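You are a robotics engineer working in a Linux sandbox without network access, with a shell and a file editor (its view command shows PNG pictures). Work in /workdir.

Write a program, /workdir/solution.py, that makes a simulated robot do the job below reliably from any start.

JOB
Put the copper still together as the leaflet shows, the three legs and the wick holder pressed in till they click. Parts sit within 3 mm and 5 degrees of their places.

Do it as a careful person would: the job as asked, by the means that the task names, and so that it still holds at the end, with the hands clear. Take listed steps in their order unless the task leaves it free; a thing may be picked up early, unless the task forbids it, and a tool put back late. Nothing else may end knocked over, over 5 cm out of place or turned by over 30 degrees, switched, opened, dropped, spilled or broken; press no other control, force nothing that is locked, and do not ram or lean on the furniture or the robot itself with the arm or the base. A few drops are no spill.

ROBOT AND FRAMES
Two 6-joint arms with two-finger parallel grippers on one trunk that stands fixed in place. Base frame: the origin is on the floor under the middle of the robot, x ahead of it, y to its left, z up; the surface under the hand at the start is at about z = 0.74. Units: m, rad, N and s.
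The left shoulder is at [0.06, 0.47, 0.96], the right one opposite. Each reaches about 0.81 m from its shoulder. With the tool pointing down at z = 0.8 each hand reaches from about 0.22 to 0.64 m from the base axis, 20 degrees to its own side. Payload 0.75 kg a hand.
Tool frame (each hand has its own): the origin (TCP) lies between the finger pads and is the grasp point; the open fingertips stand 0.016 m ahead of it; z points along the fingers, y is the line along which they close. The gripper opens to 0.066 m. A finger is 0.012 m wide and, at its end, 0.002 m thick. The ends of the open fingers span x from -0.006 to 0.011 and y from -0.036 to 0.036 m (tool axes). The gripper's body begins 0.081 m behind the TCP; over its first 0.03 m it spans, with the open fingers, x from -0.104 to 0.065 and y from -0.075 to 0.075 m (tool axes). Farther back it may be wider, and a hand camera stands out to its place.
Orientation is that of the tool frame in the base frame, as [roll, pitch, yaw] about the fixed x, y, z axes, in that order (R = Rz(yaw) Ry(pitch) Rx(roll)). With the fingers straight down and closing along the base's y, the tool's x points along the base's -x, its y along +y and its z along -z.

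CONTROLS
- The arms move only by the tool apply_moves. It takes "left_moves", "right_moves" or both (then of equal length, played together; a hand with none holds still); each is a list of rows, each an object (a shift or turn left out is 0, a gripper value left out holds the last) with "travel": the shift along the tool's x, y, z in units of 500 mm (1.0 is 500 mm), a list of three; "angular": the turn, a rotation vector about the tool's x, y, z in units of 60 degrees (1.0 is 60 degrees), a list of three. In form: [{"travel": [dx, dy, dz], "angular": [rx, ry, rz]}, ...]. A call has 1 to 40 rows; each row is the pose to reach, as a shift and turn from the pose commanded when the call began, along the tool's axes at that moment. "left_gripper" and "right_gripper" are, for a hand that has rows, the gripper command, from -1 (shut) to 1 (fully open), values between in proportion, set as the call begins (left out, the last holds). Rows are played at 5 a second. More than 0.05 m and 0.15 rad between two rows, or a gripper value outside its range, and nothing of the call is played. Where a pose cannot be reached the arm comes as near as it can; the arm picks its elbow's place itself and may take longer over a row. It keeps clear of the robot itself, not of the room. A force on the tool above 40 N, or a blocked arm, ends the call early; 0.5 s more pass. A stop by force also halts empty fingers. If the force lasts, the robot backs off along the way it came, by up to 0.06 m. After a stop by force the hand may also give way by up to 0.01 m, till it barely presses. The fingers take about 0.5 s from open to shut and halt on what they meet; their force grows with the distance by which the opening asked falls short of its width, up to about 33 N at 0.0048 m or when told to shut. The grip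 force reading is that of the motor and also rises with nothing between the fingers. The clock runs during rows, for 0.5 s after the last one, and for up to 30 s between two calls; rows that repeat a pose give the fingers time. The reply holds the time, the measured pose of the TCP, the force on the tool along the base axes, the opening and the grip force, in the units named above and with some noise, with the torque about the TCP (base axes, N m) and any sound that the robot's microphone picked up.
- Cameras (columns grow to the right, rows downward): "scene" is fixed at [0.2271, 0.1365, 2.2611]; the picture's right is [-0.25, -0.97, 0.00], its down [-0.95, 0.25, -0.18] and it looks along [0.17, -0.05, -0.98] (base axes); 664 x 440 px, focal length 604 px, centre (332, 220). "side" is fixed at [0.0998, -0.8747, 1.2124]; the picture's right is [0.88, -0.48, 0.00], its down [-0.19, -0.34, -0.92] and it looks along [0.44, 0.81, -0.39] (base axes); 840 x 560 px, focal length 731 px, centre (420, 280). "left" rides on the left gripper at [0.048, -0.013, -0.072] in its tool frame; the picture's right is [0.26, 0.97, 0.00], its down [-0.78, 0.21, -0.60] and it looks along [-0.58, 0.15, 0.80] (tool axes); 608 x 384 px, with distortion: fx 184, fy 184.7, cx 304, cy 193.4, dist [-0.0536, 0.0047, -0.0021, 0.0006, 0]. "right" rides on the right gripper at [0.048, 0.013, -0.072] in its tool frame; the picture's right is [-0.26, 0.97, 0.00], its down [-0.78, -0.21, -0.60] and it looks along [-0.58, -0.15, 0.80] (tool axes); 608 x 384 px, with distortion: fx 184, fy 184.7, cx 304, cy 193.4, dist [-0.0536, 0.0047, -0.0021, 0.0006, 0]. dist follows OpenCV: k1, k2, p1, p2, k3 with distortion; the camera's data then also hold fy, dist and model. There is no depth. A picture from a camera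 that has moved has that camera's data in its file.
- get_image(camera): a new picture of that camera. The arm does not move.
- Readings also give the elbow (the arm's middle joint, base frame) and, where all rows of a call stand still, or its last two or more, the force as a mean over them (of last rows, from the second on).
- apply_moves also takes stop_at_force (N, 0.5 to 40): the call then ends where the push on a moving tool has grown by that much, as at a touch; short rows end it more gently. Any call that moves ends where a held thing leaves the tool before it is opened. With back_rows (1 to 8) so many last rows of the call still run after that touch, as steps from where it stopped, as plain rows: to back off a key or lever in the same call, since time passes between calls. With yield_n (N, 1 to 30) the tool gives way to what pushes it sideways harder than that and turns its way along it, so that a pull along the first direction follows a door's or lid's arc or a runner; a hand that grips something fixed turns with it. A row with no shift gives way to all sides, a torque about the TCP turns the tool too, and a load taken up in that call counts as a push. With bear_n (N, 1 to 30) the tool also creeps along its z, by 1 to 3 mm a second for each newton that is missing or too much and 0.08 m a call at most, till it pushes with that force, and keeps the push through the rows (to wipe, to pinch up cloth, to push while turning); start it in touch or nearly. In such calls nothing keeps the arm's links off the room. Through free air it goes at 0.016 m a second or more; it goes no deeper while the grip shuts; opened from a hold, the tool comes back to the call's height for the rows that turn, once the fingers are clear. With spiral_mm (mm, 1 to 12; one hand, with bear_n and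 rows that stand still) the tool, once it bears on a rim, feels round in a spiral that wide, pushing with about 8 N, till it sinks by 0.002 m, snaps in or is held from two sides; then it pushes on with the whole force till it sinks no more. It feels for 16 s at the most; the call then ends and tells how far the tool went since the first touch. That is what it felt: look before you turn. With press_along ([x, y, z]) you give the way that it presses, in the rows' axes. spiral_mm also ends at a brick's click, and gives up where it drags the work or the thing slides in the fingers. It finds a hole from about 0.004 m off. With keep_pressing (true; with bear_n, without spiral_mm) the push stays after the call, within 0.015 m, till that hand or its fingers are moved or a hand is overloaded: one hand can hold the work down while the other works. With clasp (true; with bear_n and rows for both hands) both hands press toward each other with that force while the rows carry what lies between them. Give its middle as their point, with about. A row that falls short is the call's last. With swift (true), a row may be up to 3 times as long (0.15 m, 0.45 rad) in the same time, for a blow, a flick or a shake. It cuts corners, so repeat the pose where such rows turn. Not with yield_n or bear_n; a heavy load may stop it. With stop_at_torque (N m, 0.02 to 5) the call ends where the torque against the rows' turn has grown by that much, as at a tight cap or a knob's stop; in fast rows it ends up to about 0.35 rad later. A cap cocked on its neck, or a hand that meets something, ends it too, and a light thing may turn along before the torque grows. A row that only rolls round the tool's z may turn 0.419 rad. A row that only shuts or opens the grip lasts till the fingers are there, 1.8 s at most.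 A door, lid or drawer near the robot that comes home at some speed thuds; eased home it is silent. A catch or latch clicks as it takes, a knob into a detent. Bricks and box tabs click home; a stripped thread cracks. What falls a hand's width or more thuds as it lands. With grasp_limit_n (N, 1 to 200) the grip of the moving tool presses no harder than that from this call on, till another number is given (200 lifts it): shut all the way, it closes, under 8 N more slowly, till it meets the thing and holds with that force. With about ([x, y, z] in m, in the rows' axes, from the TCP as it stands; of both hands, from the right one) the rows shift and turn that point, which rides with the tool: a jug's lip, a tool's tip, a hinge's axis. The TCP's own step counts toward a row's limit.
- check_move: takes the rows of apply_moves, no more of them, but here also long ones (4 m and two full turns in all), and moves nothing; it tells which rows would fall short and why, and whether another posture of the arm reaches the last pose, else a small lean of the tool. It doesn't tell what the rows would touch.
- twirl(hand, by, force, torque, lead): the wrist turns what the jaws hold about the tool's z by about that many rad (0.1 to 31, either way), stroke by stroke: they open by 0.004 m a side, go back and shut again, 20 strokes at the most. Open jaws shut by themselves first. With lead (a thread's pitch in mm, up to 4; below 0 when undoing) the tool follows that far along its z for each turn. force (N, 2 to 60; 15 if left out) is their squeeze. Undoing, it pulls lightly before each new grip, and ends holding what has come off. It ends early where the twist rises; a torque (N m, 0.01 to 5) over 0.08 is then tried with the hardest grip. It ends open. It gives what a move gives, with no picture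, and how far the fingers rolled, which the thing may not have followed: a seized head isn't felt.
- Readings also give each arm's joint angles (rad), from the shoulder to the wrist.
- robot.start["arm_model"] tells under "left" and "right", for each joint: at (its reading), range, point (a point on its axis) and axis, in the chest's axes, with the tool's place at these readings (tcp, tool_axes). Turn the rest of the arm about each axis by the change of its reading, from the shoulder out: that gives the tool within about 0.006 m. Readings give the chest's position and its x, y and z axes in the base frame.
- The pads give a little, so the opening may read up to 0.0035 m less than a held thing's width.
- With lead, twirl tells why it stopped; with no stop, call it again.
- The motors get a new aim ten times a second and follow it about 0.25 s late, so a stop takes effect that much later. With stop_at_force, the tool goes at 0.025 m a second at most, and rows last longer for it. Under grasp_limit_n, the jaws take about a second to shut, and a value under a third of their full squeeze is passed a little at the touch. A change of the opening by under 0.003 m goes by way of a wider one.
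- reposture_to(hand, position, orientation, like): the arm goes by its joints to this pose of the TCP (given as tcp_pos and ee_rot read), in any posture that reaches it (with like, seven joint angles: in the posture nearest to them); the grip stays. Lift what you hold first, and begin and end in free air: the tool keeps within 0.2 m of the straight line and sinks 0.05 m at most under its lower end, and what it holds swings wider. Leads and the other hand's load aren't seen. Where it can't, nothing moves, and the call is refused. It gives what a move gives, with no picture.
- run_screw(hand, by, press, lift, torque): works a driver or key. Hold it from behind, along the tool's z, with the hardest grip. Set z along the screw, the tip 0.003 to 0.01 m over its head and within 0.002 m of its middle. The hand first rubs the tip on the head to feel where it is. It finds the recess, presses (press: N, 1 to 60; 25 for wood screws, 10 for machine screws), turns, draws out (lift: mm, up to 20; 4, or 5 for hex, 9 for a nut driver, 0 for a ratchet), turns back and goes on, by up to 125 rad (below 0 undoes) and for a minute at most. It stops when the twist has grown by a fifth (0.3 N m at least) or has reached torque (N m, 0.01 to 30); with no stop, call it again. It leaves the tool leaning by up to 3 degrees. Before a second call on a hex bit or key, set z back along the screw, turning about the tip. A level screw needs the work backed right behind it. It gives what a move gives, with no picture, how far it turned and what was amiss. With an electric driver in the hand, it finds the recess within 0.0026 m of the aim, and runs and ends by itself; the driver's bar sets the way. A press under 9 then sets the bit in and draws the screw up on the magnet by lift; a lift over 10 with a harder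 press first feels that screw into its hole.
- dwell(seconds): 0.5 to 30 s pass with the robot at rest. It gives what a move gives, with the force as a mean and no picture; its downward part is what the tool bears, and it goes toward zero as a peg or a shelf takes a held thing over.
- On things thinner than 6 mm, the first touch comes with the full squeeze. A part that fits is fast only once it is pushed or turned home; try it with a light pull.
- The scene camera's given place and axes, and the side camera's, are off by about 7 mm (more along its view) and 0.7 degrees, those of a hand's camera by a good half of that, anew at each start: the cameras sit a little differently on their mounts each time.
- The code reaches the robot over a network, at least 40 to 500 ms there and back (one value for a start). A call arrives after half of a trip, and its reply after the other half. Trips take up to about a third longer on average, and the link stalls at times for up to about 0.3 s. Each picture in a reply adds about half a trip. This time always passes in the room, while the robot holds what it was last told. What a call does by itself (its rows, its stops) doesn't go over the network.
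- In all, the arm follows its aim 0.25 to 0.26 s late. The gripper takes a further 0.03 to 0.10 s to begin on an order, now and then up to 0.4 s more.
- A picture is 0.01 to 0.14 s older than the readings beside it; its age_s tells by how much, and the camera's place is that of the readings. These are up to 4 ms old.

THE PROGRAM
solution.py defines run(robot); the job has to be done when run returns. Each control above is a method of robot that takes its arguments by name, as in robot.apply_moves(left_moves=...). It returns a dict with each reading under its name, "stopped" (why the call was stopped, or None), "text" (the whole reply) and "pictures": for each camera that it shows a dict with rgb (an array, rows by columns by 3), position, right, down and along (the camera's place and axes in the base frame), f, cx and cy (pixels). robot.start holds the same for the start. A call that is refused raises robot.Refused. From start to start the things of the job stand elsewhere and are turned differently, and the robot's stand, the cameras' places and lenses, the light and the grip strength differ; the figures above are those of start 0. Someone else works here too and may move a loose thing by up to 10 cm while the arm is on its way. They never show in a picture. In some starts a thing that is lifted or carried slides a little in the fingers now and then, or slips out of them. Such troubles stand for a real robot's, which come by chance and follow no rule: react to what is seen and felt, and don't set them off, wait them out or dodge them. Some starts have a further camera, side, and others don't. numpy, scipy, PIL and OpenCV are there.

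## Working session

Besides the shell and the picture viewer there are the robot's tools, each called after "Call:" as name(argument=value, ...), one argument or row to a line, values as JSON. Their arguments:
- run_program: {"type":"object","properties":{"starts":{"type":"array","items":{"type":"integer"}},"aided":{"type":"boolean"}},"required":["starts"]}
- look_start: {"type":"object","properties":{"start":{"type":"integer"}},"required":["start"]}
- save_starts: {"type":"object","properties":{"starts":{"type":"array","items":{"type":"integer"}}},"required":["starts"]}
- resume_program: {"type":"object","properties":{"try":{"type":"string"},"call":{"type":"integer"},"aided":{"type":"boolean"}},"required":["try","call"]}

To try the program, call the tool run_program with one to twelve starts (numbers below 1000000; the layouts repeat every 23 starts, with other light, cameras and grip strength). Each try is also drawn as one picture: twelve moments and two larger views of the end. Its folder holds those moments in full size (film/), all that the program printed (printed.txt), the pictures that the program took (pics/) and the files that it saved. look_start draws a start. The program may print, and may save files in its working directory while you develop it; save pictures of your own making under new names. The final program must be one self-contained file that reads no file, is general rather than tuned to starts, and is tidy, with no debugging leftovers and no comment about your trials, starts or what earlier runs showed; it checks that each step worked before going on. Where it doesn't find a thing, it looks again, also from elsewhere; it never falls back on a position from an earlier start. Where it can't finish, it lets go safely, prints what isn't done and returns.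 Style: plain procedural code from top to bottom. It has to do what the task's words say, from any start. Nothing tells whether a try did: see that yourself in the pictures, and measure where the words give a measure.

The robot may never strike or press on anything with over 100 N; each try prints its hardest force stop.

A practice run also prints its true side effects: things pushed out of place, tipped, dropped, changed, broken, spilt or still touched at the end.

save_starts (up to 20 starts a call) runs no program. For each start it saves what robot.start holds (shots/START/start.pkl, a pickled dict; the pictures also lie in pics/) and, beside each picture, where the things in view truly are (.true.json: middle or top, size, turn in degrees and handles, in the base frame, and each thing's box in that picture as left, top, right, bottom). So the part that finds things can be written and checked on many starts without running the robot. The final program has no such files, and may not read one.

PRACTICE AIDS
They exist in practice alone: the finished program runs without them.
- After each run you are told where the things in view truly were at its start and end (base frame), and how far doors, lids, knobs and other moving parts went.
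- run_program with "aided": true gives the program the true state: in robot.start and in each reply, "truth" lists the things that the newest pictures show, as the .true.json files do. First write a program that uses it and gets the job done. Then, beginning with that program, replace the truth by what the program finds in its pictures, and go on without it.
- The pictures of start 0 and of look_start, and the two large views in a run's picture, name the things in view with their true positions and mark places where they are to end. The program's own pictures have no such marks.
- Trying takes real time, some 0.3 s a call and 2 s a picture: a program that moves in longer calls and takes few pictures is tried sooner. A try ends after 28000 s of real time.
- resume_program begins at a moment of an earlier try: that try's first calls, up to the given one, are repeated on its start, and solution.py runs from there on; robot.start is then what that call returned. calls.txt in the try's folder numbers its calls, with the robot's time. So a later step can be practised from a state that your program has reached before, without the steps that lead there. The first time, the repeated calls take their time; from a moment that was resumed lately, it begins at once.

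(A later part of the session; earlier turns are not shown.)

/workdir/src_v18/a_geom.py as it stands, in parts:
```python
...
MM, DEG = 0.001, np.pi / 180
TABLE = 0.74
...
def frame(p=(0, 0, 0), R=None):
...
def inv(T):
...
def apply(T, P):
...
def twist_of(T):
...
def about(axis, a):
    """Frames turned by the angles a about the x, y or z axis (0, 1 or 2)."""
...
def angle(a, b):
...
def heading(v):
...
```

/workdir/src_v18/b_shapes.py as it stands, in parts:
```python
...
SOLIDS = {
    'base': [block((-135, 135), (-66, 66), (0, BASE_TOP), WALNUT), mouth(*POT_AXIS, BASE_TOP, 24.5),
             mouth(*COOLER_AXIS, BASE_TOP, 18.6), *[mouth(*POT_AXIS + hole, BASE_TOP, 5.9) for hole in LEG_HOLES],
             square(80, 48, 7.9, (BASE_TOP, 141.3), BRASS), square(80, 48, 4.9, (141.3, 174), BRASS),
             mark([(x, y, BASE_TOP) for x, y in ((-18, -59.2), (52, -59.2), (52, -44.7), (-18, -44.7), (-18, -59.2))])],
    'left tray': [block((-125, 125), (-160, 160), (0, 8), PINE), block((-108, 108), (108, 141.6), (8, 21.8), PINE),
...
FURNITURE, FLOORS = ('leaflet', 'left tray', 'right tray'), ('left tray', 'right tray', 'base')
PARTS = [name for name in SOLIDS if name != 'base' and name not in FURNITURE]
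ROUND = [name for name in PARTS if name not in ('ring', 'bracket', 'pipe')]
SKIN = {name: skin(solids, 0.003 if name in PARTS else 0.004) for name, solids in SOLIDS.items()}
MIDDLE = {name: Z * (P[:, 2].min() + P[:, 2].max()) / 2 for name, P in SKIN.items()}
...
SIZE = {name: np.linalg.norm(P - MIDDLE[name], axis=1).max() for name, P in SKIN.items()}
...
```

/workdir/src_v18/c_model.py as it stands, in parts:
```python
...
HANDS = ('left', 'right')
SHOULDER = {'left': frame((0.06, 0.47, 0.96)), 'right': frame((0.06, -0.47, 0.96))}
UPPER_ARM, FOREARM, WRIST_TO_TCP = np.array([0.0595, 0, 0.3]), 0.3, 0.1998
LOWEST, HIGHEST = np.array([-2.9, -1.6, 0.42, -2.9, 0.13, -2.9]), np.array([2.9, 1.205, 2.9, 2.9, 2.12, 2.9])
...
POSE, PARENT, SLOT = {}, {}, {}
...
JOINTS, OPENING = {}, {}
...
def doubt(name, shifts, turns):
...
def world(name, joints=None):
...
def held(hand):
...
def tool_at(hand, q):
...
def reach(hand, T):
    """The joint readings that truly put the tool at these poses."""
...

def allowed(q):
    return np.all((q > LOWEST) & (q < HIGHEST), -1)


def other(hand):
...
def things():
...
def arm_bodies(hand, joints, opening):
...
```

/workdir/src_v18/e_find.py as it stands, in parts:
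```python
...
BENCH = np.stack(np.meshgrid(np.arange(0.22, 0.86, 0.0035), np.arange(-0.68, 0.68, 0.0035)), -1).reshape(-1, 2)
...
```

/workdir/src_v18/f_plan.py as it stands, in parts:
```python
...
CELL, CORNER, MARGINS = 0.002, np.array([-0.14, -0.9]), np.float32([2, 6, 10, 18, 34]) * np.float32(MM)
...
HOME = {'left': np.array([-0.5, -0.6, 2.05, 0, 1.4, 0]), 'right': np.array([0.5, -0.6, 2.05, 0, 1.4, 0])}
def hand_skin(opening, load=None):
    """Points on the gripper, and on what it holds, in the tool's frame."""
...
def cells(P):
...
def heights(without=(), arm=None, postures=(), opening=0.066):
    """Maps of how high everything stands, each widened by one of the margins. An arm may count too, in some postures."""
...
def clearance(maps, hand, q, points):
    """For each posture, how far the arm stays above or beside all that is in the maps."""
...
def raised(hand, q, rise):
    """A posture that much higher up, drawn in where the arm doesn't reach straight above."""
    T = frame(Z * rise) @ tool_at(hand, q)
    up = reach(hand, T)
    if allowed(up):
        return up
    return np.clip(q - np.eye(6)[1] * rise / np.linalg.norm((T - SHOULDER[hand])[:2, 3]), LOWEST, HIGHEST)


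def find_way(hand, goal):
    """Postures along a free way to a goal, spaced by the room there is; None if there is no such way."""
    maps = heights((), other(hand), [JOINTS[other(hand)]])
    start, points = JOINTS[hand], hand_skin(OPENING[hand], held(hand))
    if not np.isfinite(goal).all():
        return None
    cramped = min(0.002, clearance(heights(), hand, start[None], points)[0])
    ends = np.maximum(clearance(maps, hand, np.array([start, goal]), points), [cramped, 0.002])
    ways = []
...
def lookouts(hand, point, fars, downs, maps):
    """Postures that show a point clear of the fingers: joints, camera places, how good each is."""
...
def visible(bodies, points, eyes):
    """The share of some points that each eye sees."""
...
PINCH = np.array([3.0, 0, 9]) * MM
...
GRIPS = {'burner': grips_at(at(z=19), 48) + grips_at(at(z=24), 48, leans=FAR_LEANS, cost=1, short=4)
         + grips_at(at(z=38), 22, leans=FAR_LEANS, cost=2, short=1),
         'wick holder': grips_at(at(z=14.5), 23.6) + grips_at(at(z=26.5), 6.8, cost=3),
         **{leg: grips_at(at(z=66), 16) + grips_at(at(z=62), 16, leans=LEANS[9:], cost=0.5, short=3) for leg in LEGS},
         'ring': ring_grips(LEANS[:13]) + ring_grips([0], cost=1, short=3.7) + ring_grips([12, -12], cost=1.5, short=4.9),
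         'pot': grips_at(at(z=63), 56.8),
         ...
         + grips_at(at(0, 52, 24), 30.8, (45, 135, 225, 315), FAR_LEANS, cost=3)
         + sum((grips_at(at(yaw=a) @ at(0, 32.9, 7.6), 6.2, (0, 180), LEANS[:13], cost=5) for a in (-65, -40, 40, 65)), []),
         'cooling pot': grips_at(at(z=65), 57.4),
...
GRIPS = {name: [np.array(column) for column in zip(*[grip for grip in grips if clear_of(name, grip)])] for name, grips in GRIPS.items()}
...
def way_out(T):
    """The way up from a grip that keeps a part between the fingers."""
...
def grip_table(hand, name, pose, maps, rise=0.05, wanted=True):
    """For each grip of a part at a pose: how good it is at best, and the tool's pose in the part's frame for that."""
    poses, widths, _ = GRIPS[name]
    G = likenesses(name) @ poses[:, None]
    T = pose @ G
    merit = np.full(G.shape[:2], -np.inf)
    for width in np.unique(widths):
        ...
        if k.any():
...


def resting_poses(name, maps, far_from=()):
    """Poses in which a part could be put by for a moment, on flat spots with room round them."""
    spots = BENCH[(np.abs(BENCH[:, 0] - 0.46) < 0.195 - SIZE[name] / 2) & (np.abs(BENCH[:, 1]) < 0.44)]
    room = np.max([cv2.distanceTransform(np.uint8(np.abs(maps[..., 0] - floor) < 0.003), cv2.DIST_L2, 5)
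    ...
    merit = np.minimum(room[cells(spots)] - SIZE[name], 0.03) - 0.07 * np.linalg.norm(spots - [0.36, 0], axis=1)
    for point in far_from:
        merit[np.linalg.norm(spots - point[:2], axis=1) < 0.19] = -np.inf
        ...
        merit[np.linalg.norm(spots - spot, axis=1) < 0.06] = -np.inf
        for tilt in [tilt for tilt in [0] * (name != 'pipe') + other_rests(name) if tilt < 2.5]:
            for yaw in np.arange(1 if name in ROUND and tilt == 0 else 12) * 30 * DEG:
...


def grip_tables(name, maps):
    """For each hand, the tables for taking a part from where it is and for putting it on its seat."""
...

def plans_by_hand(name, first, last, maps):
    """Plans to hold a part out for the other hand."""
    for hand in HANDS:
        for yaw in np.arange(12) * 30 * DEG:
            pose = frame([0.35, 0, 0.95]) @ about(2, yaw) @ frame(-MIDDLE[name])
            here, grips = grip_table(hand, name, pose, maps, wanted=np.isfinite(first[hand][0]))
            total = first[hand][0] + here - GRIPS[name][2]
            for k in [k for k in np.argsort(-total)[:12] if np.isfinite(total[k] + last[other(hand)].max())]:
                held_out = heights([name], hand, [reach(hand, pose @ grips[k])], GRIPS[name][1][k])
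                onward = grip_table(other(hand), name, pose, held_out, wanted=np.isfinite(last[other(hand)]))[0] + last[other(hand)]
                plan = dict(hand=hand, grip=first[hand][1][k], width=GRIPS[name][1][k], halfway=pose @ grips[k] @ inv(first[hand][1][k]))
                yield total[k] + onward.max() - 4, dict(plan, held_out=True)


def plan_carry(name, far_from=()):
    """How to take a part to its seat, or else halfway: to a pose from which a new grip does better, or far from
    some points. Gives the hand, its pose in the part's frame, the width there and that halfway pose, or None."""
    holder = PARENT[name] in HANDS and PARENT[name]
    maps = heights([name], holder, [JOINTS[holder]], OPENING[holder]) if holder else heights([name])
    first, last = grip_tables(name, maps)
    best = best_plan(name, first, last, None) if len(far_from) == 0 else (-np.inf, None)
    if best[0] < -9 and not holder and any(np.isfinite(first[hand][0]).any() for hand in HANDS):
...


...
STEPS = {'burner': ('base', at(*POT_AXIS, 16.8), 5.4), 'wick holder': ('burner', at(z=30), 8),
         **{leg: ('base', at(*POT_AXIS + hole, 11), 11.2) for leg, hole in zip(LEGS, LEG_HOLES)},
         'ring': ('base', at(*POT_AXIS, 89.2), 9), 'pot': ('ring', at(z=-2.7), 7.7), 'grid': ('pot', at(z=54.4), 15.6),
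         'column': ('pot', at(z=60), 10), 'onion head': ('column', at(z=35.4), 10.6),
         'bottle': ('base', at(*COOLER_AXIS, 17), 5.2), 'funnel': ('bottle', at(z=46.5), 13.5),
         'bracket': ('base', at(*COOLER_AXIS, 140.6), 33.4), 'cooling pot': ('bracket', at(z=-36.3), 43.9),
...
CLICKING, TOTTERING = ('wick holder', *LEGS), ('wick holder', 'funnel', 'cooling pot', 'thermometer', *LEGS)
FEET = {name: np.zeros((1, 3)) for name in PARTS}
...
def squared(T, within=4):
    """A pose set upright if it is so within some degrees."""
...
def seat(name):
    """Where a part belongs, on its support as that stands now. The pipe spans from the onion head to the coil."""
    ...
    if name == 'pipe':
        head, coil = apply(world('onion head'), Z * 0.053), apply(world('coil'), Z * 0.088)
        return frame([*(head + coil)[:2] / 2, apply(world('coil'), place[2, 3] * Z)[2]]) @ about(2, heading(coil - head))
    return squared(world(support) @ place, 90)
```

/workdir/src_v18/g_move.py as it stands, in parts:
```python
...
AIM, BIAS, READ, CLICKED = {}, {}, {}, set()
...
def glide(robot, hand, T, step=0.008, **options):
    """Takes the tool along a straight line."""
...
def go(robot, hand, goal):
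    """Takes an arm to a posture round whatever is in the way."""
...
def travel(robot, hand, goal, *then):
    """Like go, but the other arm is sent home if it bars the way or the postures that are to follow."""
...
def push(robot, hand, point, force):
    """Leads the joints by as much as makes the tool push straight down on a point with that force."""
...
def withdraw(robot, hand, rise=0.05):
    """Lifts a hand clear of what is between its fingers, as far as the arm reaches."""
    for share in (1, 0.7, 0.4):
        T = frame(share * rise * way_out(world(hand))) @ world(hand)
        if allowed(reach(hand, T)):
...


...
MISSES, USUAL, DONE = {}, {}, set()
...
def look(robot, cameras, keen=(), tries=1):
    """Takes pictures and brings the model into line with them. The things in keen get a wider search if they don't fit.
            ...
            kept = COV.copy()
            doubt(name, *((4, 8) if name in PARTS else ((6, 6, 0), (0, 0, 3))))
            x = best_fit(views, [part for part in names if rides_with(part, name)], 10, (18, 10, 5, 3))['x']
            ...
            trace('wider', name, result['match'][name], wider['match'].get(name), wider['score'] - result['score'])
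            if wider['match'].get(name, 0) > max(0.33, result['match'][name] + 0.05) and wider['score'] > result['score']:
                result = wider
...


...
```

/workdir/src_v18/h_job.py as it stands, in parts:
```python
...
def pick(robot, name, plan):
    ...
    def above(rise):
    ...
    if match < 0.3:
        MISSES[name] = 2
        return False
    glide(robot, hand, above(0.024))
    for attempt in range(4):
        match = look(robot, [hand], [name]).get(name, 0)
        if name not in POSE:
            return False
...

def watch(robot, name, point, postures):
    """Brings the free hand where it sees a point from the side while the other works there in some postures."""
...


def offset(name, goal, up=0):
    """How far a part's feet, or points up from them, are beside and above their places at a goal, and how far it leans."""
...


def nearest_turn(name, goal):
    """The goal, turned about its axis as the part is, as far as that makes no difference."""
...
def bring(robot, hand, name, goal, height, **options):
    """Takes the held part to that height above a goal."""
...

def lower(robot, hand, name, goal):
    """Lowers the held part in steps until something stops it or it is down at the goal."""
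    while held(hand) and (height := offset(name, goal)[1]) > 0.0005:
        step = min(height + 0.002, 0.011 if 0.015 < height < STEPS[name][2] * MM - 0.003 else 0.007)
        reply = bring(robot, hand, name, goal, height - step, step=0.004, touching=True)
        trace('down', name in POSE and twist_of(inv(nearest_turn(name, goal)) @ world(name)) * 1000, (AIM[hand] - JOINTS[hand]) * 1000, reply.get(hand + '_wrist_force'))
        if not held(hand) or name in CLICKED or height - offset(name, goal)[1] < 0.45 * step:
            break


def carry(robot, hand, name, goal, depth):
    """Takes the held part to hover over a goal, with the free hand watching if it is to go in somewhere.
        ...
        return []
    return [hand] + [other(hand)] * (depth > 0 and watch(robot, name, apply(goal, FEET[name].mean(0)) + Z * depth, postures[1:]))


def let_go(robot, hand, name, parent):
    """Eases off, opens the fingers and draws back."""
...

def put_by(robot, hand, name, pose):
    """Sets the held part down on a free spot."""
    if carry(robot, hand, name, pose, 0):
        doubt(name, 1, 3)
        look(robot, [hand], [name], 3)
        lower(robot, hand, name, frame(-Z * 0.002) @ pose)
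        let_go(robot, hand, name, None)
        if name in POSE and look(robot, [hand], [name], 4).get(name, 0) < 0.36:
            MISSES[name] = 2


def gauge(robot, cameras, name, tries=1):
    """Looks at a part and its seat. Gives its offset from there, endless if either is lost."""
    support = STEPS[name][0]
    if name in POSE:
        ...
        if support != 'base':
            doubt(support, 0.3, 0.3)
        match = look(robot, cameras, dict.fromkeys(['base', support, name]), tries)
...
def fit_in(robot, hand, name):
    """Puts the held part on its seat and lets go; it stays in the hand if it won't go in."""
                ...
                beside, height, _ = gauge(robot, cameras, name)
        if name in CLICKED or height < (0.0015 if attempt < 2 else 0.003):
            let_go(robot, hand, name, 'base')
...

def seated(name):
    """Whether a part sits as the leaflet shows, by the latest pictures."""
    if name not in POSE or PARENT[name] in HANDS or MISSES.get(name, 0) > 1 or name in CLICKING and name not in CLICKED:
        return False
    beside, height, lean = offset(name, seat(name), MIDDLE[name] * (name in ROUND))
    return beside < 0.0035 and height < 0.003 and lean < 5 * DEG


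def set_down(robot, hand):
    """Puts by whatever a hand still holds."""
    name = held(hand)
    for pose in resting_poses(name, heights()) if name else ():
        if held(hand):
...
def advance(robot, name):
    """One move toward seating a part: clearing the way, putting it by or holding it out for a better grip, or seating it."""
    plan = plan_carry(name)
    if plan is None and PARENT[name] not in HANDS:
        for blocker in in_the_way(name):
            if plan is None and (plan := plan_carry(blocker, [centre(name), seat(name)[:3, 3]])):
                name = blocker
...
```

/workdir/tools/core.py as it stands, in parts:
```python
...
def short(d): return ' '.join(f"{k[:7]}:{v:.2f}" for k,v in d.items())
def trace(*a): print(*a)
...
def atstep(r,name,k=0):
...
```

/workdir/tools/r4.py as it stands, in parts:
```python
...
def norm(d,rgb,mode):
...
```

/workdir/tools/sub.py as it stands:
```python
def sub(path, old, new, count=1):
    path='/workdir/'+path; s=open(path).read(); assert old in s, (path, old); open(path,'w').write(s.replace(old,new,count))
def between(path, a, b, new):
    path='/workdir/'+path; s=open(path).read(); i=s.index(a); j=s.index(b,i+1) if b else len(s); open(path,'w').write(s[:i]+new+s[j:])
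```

```bash
cd /workdir/tools; export OPENBLAS_NUM_THREADS=1; python3 - <<'E'
from sub import *
# limits
sub('src/c_model.py','''def allowed(q):
    return np.all((q > LOWEST) & (q < HIGHEST), -1)''','''def allowed(q, beyond=0.0):
    """Whether postures keep within the joints' ranges, or that little beyond, with the wrist ahead of the shoulder."""
    ahead = UPPER_ARM[0] * np.cos(q[..., 1]) + UPPER_ARM[2] * np.sin(q[..., 1]) + FOREARM * np.sin(q[..., 1] + q[..., 2])
    return np.all((q > LOWEST - beyond) & (q < HIGHEST + beyond), -1) & (ahead > 0.07)''')
between('src/f_plan.py',"    T = frame(Z * rise) @ tool_at(hand, q)\n","def find_way",'''    T = frame(Z * rise) @ tool_at(hand, q)
    drawn_in = q - np.eye(6)[1] * rise / np.linalg.norm((T - SHOULDER[hand])[:2, 3])
    return next((up for up in (reach(hand, T), drawn_in, (q + drawn_in) / 2) if allowed(up)), q)


''')
# resting area
between('src/f_plan.py',"    spots = BENCH[(np.abs(BENCH[:, 0] - 0.46)","    for point in far_from:",'''    floors = np.vstack([apply(world(floor), SKIN[floor]) for floor in FLOORS if floor in POSE])
    between = cv2.fillConvexPoly(np.zeros(maps.shape[:2], np.uint8), cv2.convexHull(np.int32(cells(floors)[::-1]).T.copy()), 1)
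    table = cv2.dilate(between, np.ones((25, 25)))
    room = np.max([cv2.distanceTransform(table * (np.abs(maps[..., 0] - floor) < 0.003), cv2.DIST_L2, 5)
                   for floor in (TABLE, TABLE + 0.008)], 0) * CELL
    spots = BENCH[room[cells(BENCH)] > 0.006]
    merit = np.minimum(room[cells(spots)] - SIZE[name], 0.03) - 0.07 * np.linalg.norm(spots - [0.36, 0], axis=1)
''')
sub('src/f_plan.py','on flat spots with room round them."""','on flat spots with room round them, among the trays and the base."""')
# pipe seat
between('src/f_plan.py',"        head, coil = apply(","    return squared(world(support)",'''        head, coil = apply(world('onion head'), Z * 0.053), apply(world('coil'), Z * 0.088)
        return frame((head + coil) / 2 - Z * 0.0234) @ about(2, heading(coil - head))
''')
sub('src/f_plan.py',"LEANS[:13], cost=5)","LEANS[:13], cost=12)")
# handover
between('src/f_plan.py',"def plans_by_hand(","def plan_carry(",'''def plans_by_hand(name, first, last, maps):
    """Plans to hold a part out for the other hand, which takes it at another place and from another side."""
    poses, widths, costs = GRIPS[name]
    tips, bodies = (np.linalg.norm(P - P[:, None], axis=2) for P in (apply(poses, PINCH), apply(poses, -0.12 * Z)))
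    apart = 300 * np.minimum(tips, 0.06) + 100 * np.minimum(bodies, 0.22)
    for hand in HANDS:
        taker = other(hand)
        for yaw in np.arange(12) * 30 * DEG:
            pose = frame([0.35, 0, 0.95]) @ about(2, yaw) @ frame(-MIDDLE[name])
            here, grips = grip_table(hand, name, pose, maps, wanted=np.isfinite(first[hand][0]))
            giving = first[hand][0] + here
            taking = grip_table(taker, name, pose, maps, wanted=np.isfinite(last[taker]))[0] + last[taker]
            promise = giving + np.max(taking + apart, 1)
            for k in [k for k in np.argsort(-promise)[:4] if np.isfinite(promise[k])]:
                held_out = heights([name], hand, [reach(hand, pose @ grips[k])], widths[k])
                onward = grip_table(taker, name, pose, held_out, wanted=np.isfinite(taking))[0] + last[taker]
                plan = dict(hand=hand, grip=first[hand][1][k], width=widths[k], halfway=pose @ grips[k] @ inv(first[hand][1][k]))
                yield giving[k] + onward.max() - 6, dict(plan, held_out=True)


''')
sub('src/f_plan.py',"tips, bodies = (np","tips, bodies = (np")
sub('src/f_plan.py',"poses, widths, costs = GRIPS[name]\n    tips","poses, widths, _ = GRIPS[name]\n    tips")
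# withdraw
sub('src/g_move.py','''    """Lifts a hand clear of what is between its fingers, as far as the arm reaches."""''','''    """Lifts what a hand holds, or lifts it clear of what is between its open fingers, as far as the arm reaches."""''')
sub('src/g_move.py',"frame(share * rise * way_out(world(hand))) @ world(hand)","frame(share * rise * (Z if held(hand) else way_out(world(hand)))) @ world(hand)")
# wider
sub('src/g_move.py',"doubt(name, *((4, 8) if name in PARTS else ((6, 6, 0), (0, 0, 3))))","doubt(name, *(((2, 2, 0), 1) if name in DONE else (4, 8) if name in PARTS else ((6, 6, 0), (0, 0, 3))))")
sub('src/g_move.py',"> max(0.33, result['match'][name] + 0.05)","> max(0.43, result['match'][name] + 0.05)")
sub('src/h_job.py',"doubt(support, 0.3, 0.3)","doubt(support, (0.3, 0.3, 0), 0.2)")
# pick: replan
sub('src/h_job.py','''        MISSES[name] = 2
        return False
    glide(robot, hand, above(0.024))''','''        MISSES[name] = 2
        return False
    down = reach(hand, above(0))
    if not allowed(down, 0.012) or clearance(heights([name]), hand, down[None], hand_skin(opening))[0] < -0.001:
        return False
    glide(robot, hand, above(0.024))''')
# watch
between('src/h_job.py','def watch(','def offset(','''def watch(robot, name, feet, postures):
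    """Brings the free hand where it sees a part's feet from the side while the other works there in some postures."""
    hand, point = PARENT[name], feet.mean(0)
    free = other(hand)
    q, eyes, merit = lookouts(free, point, (0.13, 0.16, 0.2, 0.25, 0.32), (45, 58, 70), heights((), hand, [JOINTS[hand], *postures]))
    if len(q):
        bodies = [(SOLIDS[thing], world(thing)) for thing in things() if thing not in (name, STEPS[name][0])]
        bodies += arm_bodies(hand, {hand: postures[0]}, OPENING[hand]).values()
        own = world(hand + ' eye', {hand: postures[0]})[:3, 3]
        merit += 5 * visible(bodies, np.resize(feet, (6, 3)) + 0.012 * np.array([Z, 2 * Z, X + Z, Z - X, Y + Z, Z - Y]), eyes)
        merit += 2 * np.sin(angle(eyes - point, own - point)) - 14 * np.linalg.norm(eyes - feet[:, None], axis=2).max(0)
    return any(go(robot, free, q[k]) for k in np.argsort(-merit)[:3])


''')
sub('src/h_job.py',"apply(goal, FEET[name].mean(0)) + Z * depth","apply(goal, FEET[name]) + Z * depth")
# lower
between('src/h_job.py','def lower(','def carry(','''def lower(robot, hand, name, goal):
    """Lowers the held part in steps until it is down at the goal or two steps in a row fall short."""
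    stalls = 0
    while held(hand) and name not in CLICKED and stalls < 2 and (height := offset(name, goal)[1]) > 0.0005:
        step = min(height + 0.002, 0.011 if 0.015 < height < STEPS[name][2] * MM - 0.003 else 0.007)
        reply = bring(robot, hand, name, goal, height - step, step=0.004, touching=True)
        trace('down', name in POSE and twist_of(inv(nearest_turn(name, goal)) @ world(name)) * 1000, (AIM[hand] - JOINTS[hand]) * 1000, reply.get(hand + '_wrist_force'))
        stalls = stalls + 1 if held(hand) and height - offset(name, goal)[1] < 0.3 * step else 0


''')
between('src/h_job.py','def put_by(','def gauge(','''def put_by(robot, hand, name, pose):
    """Sets the held part down on a free spot."""
    if carry(robot, hand, name, pose, 0):
        doubt(name, 1, 3)
        for height in (0.012, 0.007, 0.005):
            look(robot, [hand], [name], 3)
            bring(robot, hand, name, pose, height)
        lower(robot, hand, name, frame(-Z * 0.002) @ pose)
        let_go(robot, hand, name, None)
        if name in POSE and look(robot, [hand], [name], 4).get(name, 0) < 0.36:
            MISSES[name] = 2


''')
sub('src/h_job.py',"if name in CLICKED or height < (0.0015 if attempt < 2 else 0.003):","if name in CLICKED or height < (0.0015 if attempt < 2 else 0.003 if attempt < 4 else depth - 0.004):")
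between('src/h_job.py','def seated(','def set_down(','''def seated(name):
    """Whether a part sits as the leaflet shows. One whose click wasn't heard must be right down after the hardest push."""
    if name not in POSE or PARENT[name] in HANDS or MISSES.get(name, 0) > 1:
        return False
    beside, height, lean = offset(name, seat(name), MIDDLE[name] * (name in ROUND))
    return beside < 0.0035 and height < (0.0013 if name in CLICKING and name not in CLICKED else 0.003) and lean < 5 * DEG


''')
sub('src/h_job.py','''    plan = plan_carry(name)
    if plan is None and PARENT[name] not in HANDS:''','''    plan = plan_carry(name)
    if plan is None and PARENT[name] in HANDS:
        fit_in(robot, PARENT[name], name)
    elif plan is None:''')
E
cat > /tmp/a.py <<'E'
import sys;sys.path[:0]=['/workdir/tools']
from core import *
atstep('018_start14','pipe');name='pipe';maps=heights([name]);first,last=grip_tables(name,maps)
P,W,C=GRIPS[name]
t0=time.time()
for m,p in sorted(plans_by_hand(name,first,last,maps),key=lambda c:-c[0])[:5]: print(m,p['hand'],heading(p['halfway'][:3,0])/DEG,apply(p['grip'],PINCH)*1000,p['grip'][:3,2])
print(time.time()-t0)
atstep('018_start2','bracket');print(plan_carry('bracket'))
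E
python3 /tmp/a.py
```

```text
-12.566440683923767 right 90.0 [-42.    0.   49.9] [ 0.4   0.24 -0.88]
-12.665529643025602 right 90.0 [-42.    0.   49.9] [ 0.39  0.47 -0.79]
-13.421432598731062 right 4.2873870817083713e-16 [-42.    0.   49.9] [ 0.4   0.24 -0.88]
-13.430939673518143 right 4.782021361208269e-16 [-42.    0.   49.9] [ 0.39  0.47 -0.79]
-14.53695629316869 right 59.99999999999999 [-42.    0.   49.9] [ 0.39  0.47 -0.79]
5.677169322967529
plan bracket left -12.345435537735398 [  0.     0.   100.    32.85  -5.    74.  ]
{'hand': 'left', 'grip': array([[-0.  ,  1.  ,  0.  ,  0.  ],
       [ 1.  ,  0.  , -0.  ,  0.05],
       [-0.  ,  0.  , -1.  ,  0.03],
       [ 0.  ,  0.  ,  0.  ,  1.  ]]), 'width': np.float64(0.0218), 'halfway': array([[ 1.  ,  0.  ,  0.  ,  0.33],
       [ 0.  ,  1.  ,  0.  , -0.05],
       [ 0.  ,  0.  ,  1.  ,  0.74],
       [ 0.  ,  0.  ,  0.  ,  1.  ]])}
```

```bash
cd /workdir/tools; export OPENBLAS_NUM_THREADS=1; python3 - <<'E'
from sub import *
sub('src/f_plan.py',"def resting_poses(name, maps, far_from=()):","def resting_poses(name, maps, far_from=(), steady=True):")
sub('src/f_plan.py',"[0] * (name != 'pipe') +","[0] * (name != 'pipe' or not steady) +")
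sub('src/h_job.py',"def set_down(robot, hand):","def set_down(robot, hand, steady=True):")
sub('src/h_job.py',"resting_poses(name, heights()) if name","resting_poses(name, heights(), steady=steady) if name")
sub('src/h_job.py',"""        set_down(robot, hand)
        travel(robot, hand, HOME[hand])""","""        set_down(robot, hand, steady=False)
        travel(robot, hand, HOME[hand])""")
E
(python3 p1.py 017_start{0,1,7,9,10,12,13,14,15,17,20} > /tmp/o1 2>&1 &  python3 p1.py 016_start19 tru_{2,3,4,5,6,8,11,16,18,21,22} > /tmp/o2 2>&1; wait); cat /tmp/o1 /tmp/o2 | cut -c1-260
```

```text
0 9s 
1 55s wick h l-15>(0.35,-0.08,51) r-4
7 116s wick h blocked by ['first leg', 'second leg'] l-9>(0.43,0.09,0) blocked by ['second leg'] l-8>(0.36,0.17,0) l-66>(0.31,-0.03,130) l-20>(0.52,0.29,90) l-6
9 8s 
10 27s wick h blocked by ['pot'] l-4>(0.40,0.14,0) l-4 | bracke r-7
12 89s wick h l-67>(0.34,0.02,130) l-15>(0.39,0.09,51) l-4 | bottle r-8 | bracke r-8>(0.34,0.05,0) l-2
13 35s wick h blocked by ['column'] l-5>(0.36,0.04,0) l-12
14 43s wick h l-15>(0.35,0.11,51) l-5 | second l-9>(0.30,0.13,0) r-2 | ring l-10 | grid l-8 | bottle r-8 | pipe r-12>(0.35,-0.00,AIR) l-4
15 4s 
17 5s 
20 6s onion  r-4>(0.36,0.04,0) l-1
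19 8s 
2 13s bracke l-12>(0.32,-0.04,0) r-8
3 8s 
4 7s 
5 9s 
6 10s onion  r-4>(0.37,-0.01,0) l-1 | bracke r-9
8 10s 
11 8s 
16 26s burner blocked by ['first leg'] l-9>(0.44,-0.03,0) l-10
18 10s bracke r-12>(0.37,0.05,0) r-7
21 12s 
22 8s 
```

```bash
cd /workdir; ls; wc -l src/*; cat tools/build.sh; df -h /workdir | tail -1; ls runs | tail -20
```

```text
__pycache__
cams.pkl
cams_006_start2.pkl
cams_006_start24.pkl
cams_008_start27.pkl
cams_009_start34.pkl
cams_009_start6.pkl
cams_009_start8.pkl
par.json
par0.json
pics
poses.pkl
runs
shots
solution.py
src
src_v15
src_v18
start0
tools
v
   292 src/a_geom.py
   103 src/b_shapes.py
   158 src/c_model.py
   196 src/d_fit.py
   248 src/e_find.py
   354 src/f_plan.py
   329 src/g_move.py
   289 src/h_job.py
  1969 total
#!/bin/bash
# build.sh [final] : concatenates src/[a-h]_*.py into solution.py (dev build adds tools/devtail.py and an optional extra file)
cd /workdir
if [ "$1" = final ]; then cat src/[a-h]_*.py | grep -v '^ *trace(' > solution.py
else (echo "import os; os.environ['OPENBLAS_NUM_THREADS']='1'"; cat src/[a-h]_*.py $1 tools/devtail.py) > solution.py; fi
python3 -m py_compile solution.py && wc -l solution.py
/dev/vda        252G  7.0G   75G   9% /
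016_start9
017_start0
017_start1
017_start10
017_start12
017_start13
017_start14
017_start15
017_start17
017_start20
017_start7
017_start9
018_start1
018_start12
018_start14
018_start16
018_start19
018_start2
018_start5
018_start9
```

```bash
cd /workdir; cat src/h_job.py
```

```text
# ---------------------------------------------------------------- taking a part

def pick(robot, name, plan):
    """Takes a part as planned, from where it rests or from the other hand, and lifts it."""
    hand, G, width = plan['hand'], plan['grip'], plan['width']
    giver = PARENT[name] in HANDS and PARENT[name]

    def above(rise):
        T = squared(world(name)) @ G
        T[:3, 3] = apply(world(name), apply(G, PINCH)) - T[:3, :3] @ PINCH + rise * way_out(T)
        return T

    def miss():
        return twist_of(frame(-PINCH) @ inv(world(hand)) @ above(0) @ frame(PINCH))

    over, down = reach(hand, above(0.05)), reach(hand, above(0))
    opening = opening_at(hand, down, name, width)
    grip(robot, hand, opening)
    if not (go(robot, hand, over) if giver else travel(robot, hand, over, down)) or name not in POSE:
        return False
    if PARENT[name] == 'base':
        hand_over(name, None)
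    doubt(name, 1, 1.5)
    match = look(robot, [hand], [name], 3).get(name, 0)
    trace('pick', name, match, miss() * 1000)
    if match < 0.3:
        MISSES[name] = 2
        return False
    down = reach(hand, above(0))
    if not allowed(down, 0.012) or clearance(heights([name]), hand, down[None], hand_skin(opening))[0] < -0.001:
        return False
    glide(robot, hand, above(0.024))
    for attempt in range(4):
        match = look(robot, [hand], [name]).get(name, 0)
        if name not in POSE:
            return False
        trace('pick', name, match, miss() * 1000)
        if attempt == 3 or np.all(np.abs(miss()[:3]) < [1.3 * MM, 1.3 * MM, 1.6 * MM]):
            break
        glide(robot, hand, above(0))
    in_hand = frame(PINCH) @ screw(miss() * [1, 0, 1, 0, 1, 0]) @ frame(-PINCH) @ inv(G)
    reply = grip(robot, hand, 0)
    trace('shut', OPENING[hand] * 1000, reply[hand + '_grip_force'])
    if abs(OPENING[hand] - width + 0.0012) > 0.004:
        grip(robot, hand, opening)
        withdraw(robot, hand)
        if name in POSE:
            doubt(name, 2, 4)
        return False
    enter(name, in_hand, 1, 2, hand)
    CLICKED.discard(name)
    if giver:
        grip(robot, giver, openings(OPENING[giver])[0])
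        withdraw(robot, giver)
        go(robot, giver, HOME[giver])
    else:
        withdraw(robot, hand)
    if held(hand):
        match = look(robot, [hand], [name], 3).get(name, 0)
        trace('lifted', OPENING[hand] * 1000, match, twist_of(frame(-PINCH) @ POSE[name] @ inv(in_hand) @ frame(PINCH)) * 1000)
    return held(hand) == name


# ---------------------------------------------------------------- putting it down

def watch(robot, name, feet, postures):
    """Brings the free hand where it sees a part's feet from the side while the other works there in some postures."""
    hand, point = PARENT[name], feet.mean(0)
    free = other(hand)
    q, eyes, merit = lookouts(free, point, (0.13, 0.16, 0.2, 0.25, 0.32), (45, 58, 70), heights((), hand, [JOINTS[hand], *postures]))
    if len(q):
        bodies = [(SOLIDS[thing], world(thing)) for thing in things() if thing not in (name, STEPS[name][0])]
        bodies += arm_bodies(hand, {hand: postures[0]}, OPENING[hand]).values()
        own = world(hand + ' eye', {hand: postures[0]})[:3, 3]
        merit += 5 * visible(bodies, np.resize(feet, (6, 3)) + 0.012 * np.array([Z, 2 * Z, X + Z, Z - X, Y + Z, Z - Y]), eyes)
        merit += 2 * np.sin(angle(eyes - point, own - point)) - 14 * np.linalg.norm(eyes - feet[:, None], axis=2).max(0)
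    return any(go(robot, free, q[k]) for k in np.argsort(-merit)[:3])


def offset(name, goal, up=0):
    """How far a part's feet, or points up from them, are beside and above their places at a goal, and how far it leans."""
    goal = nearest_turn(name, goal)
    gap = apply(world(name), FEET[name] + up) - apply(goal, FEET[name] + up)
    return np.linalg.norm(gap[:, :2], axis=1).max(), gap[:, 2].max(), angle(world(name)[:3, 2], goal[:3, 2])


def nearest_turn(name, goal):
    """The goal, turned about its axis as the part is, as far as that makes no difference."""
    if name in ROUND:
        return frame(goal[:3, 3], swing(world(name)[:3, 2], goal[:3, 2]) @ world(name)[:3, :3])
    return max(goal @ likenesses(name), key=lambda T: T[:3, 0] @ world(name)[:3, 0])


def bring(robot, hand, name, goal, height, **options):
    """Takes the held part to that height above a goal."""
    if not held(hand):
        return dict(stopped='nothing held', text='')
    return glide(robot, hand, frame(Z * height) @ nearest_turn(name, goal) @ inv(POSE[name]), **options)


def lower(robot, hand, name, goal):
    """Lowers the held part in steps until it is down at the goal or two steps in a row fall short."""
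    stalls = 0
    while held(hand) and name not in CLICKED and stalls < 2 and (height := offset(name, goal)[1]) > 0.0005:
        step = min(height + 0.002, 0.011 if 0.015 < height < STEPS[name][2] * MM - 0.003 else 0.007)
        reply = bring(robot, hand, name, goal, height - step, step=0.004, touching=True)
        trace('down', name in POSE and twist_of(inv(nearest_turn(name, goal)) @ world(name)) * 1000, (AIM[hand] - JOINTS[hand]) * 1000, reply.get(hand + '_wrist_force'))
        stalls = stalls + 1 if held(hand) and height - offset(name, goal)[1] < 0.3 * step else 0


def carry(robot, hand, name, goal, depth):
    """Takes the held part to hover over a goal, with the free hand watching if it is to go in somewhere.
    Gives the cameras to look with, or nothing if it failed."""
    turns = likenesses(name)
    if name in ROUND and goal[2, 2] < 0.99:
        turns = about(2, np.arange(72) * 5 * DEG)
    T = goal @ turns @ inv(POSE[name])
    merit = grip_merits(hand, T, OPENING[hand], heights(), depth + 0.022)
    if not np.isfinite(merit.max()):
        trace('no room to place')
        return []
    rises = depth + 0.022, depth + 0.004, 0, 0.055
    postures = reach(hand, np.array([frame(Z * rise) @ T[merit.argmax()] for rise in rises]))
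    postures = postures[allowed(postures)]
    if not travel(robot, hand, *postures) or not held(hand):
        return []
    return [hand] + [other(hand)] * (depth > 0 and watch(robot, name, apply(goal, FEET[name]) + Z * depth, postures[1:]))


def let_go(robot, hand, name, parent):
    """Eases off, opens the fingers and draws back."""
    follow(robot, hand, [JOINTS[hand]], touching=True)
    if held(hand):
        hand_over(name, parent)
        doubt(name, 1, 2)
    grip(robot, hand, opening_at(hand, JOINTS[hand], name, OPENING[hand] + 0.0012))
    withdraw(robot, hand, 0.045)


def put_by(robot, hand, name, pose):
    """Sets the held part down on a free spot."""
    if carry(robot, hand, name, pose, 0):
        doubt(name, 1, 3)
        for height in (0.012, 0.007, 0.005):
            look(robot, [hand], [name], 3)
            bring(robot, hand, name, pose, height)
        lower(robot, hand, name, frame(-Z * 0.002) @ pose)
        let_go(robot, hand, name, None)
        if name in POSE and look(robot, [hand], [name], 4).get(name, 0) < 0.36:
            MISSES[name] = 2


def gauge(robot, cameras, name, tries=1):
    """Looks at a part and its seat. Gives its offset from there, endless if either is lost."""
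    support = STEPS[name][0]
    if name in POSE:
        doubt(name, 0.4, 1)
        doubt('base', (0.3, 0.3, 0), (0, 0, 0.1))
        if support != 'base':
            doubt(support, (0.3, 0.3, 0), 0.2)
        match = look(robot, cameras, dict.fromkeys(['base', support, name]), tries)
        trace('check', *[round(match.get(n, -1), 2) for n in (name, support, 'base')], twist_of(inv(nearest_turn(name, seat(name))) @ world(name)) * 1000)
    lost = name not in POSE or any(MISSES.get(thing, 0) > 1 for thing in ('base', support, name))
    return (np.inf,) * 3 if lost else offset(name, seat(name))


def fit_in(robot, hand, name):
    """Puts the held part on its seat and lets go; it stays in the hand if it won't go in."""
    depth = STEPS[name][2] * MM
    cameras = carry(robot, hand, name, seat(name), depth)
    if not cameras:
        return
    doubt(name, 1, 3)
    beside, height, _ = gauge(robot, cameras, name, 4)
    for attempt in range(6):
        for near in np.array([1.1, 1.2, 1.5, 1.8]) * MM:
            if beside == np.inf or beside < near and height < depth + 0.013 or height < depth - 0.003:
                break
            bring(robot, hand, name, seat(name), max(depth + 0.005, height - 0.012))
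            beside, height, _ = gauge(robot, cameras, name)
        if beside == np.inf:
            break
        lower(robot, hand, name, frame(level(attempt * 2.4) * MM * (attempt > 1)) @ seat(name))
        beside, height, _ = gauge(robot, cameras, name)
        for force in (6, 10, 14, 18) if name in CLICKING else (5,):
            if beside < 0.002 and name not in CLICKED and (height > 0.0015 or name in CLICKING):
                reply = push(robot, hand, world(name)[:3, 3], force)
                trace('push', force, reply[hand + '_wrist_force'], (AIM[hand] - JOINTS[hand]) * 1000)
                beside, height, _ = gauge(robot, cameras, name)
        if name in CLICKED or height < (0.0015 if attempt < 2 else 0.003 if attempt < 4 else depth - 0.004):
            let_go(robot, hand, name, 'base')
            beside, height, lean = gauge(robot, cameras, name, 4)
            trace('PLACED', name, beside * 1000, height * 1000, lean / DEG, name in POSE and twist_of(inv(world('base')) @ world(name))[:3] * 1000, name in POSE and twist_of(inv(world(STEPS[name][0])) @ world(name))[:3] * 1000)
            return
        if beside < np.inf:
            bring(robot, hand, name, seat(name), height + 0.002 if height < depth - 0.005 else depth + 0.004)
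            beside, height, _ = gauge(robot, cameras, name)
    if held(hand):
        withdraw(robot, hand, max(0.01, depth + 0.02 - offset(name, seat(name))[1]))


# ---------------------------------------------------------------- the job

def seated(name):
    """Whether a part sits as the leaflet shows. One whose click wasn't heard must be right down after the hardest push."""
    if name not in POSE or PARENT[name] in HANDS or MISSES.get(name, 0) > 1:
        return False
    beside, height, lean = offset(name, seat(name), MIDDLE[name] * (name in ROUND))
    return beside < 0.0035 and height < (0.0013 if name in CLICKING and name not in CLICKED else 0.003) and lean < 5 * DEG


def set_down(robot, hand, steady=True):
    """Puts by whatever a hand still holds."""
    name = held(hand)
    for pose in resting_poses(name, heights(), steady=steady) if name else ():
        if held(hand):
            put_by(robot, hand, name, pose)


def advance(robot, name):
    """One move toward seating a part: clearing the way, putting it by or holding it out for a better grip, or seating it."""
    plan = plan_carry(name)
    if plan is None and PARENT[name] in HANDS:
        fit_in(robot, PARENT[name], name)
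    elif plan is None:
        for blocker in in_the_way(name):
            if plan is None and (plan := plan_carry(blocker, [centre(name), seat(name)[:3, 3]])):
                name = blocker
    if plan and pick(robot, name, plan):
        if plan['halfway'] is None:
            fit_in(robot, plan['hand'], name)
        elif not plan.get('held_out'):
            put_by(robot, plan['hand'], name, plan['halfway'])
        elif carry(robot, plan['hand'], name, frame(-0.022 * Z) @ plan['halfway'], 0):
            return
    for hand in HANDS:
        set_down(robot, hand)
    if plan and name not in POSE:
        withdraw(robot, plan['hand'])
    review(robot)


def inspect(robot):
    """Looks the whole still over from several sides."""
    for name in DONE:
        doubt(name, 0.7, 1)
    for hand, top, middle in (('left', 'onion head', 'burner'), ('right', 'coil', 'bottle')):
        for name in (middle, top):
            if name in POSE and look_at(robot, hand, centre(name), (0.2, 0.25, 0.3), (50, 60, 70)):
                look(robot, [hand], tries=3)
        travel(robot, hand, HOME[hand])
    review(robot)
    for name in STEPS:
        trace('FINAL', name, name in DONE and np.array(offset(name, seat(name))) * [1000, 1000, 57.3], MISSES.get(name), USUAL.get(name))


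def assemble(robot):
    """Works through the steps in their order, with a limited number of moves for each."""
    moves = dict.fromkeys(STEPS, 0)
    while 'base' in POSE and (name := next((name for name in STEPS if name not in DONE), None)) and moves[name] < 12:
        moves[name] += 1
        if seated(name):
            hand_over(name, 'base')
            DONE.add(name)
            if len(DONE) == len(STEPS):
                inspect(robot)
        elif name in POSE:
            trace('STEP', name)
            advance(robot, name)
        elif not find(robot, name):
            moves[name] += 5


def run(robot):
    begin(robot)
    survey(robot)
    assemble(robot)
    finish(robot)


def finish(robot):
    """Leaves the hands empty and clear, and tells what isn't done."""
    for hand in HANDS:
        set_down(robot, hand, steady=False)
        travel(robot, hand, HOME[hand])
    if left := [name for name in STEPS if name not in DONE]:
        print('Not in place:', ', '.join(left))
```

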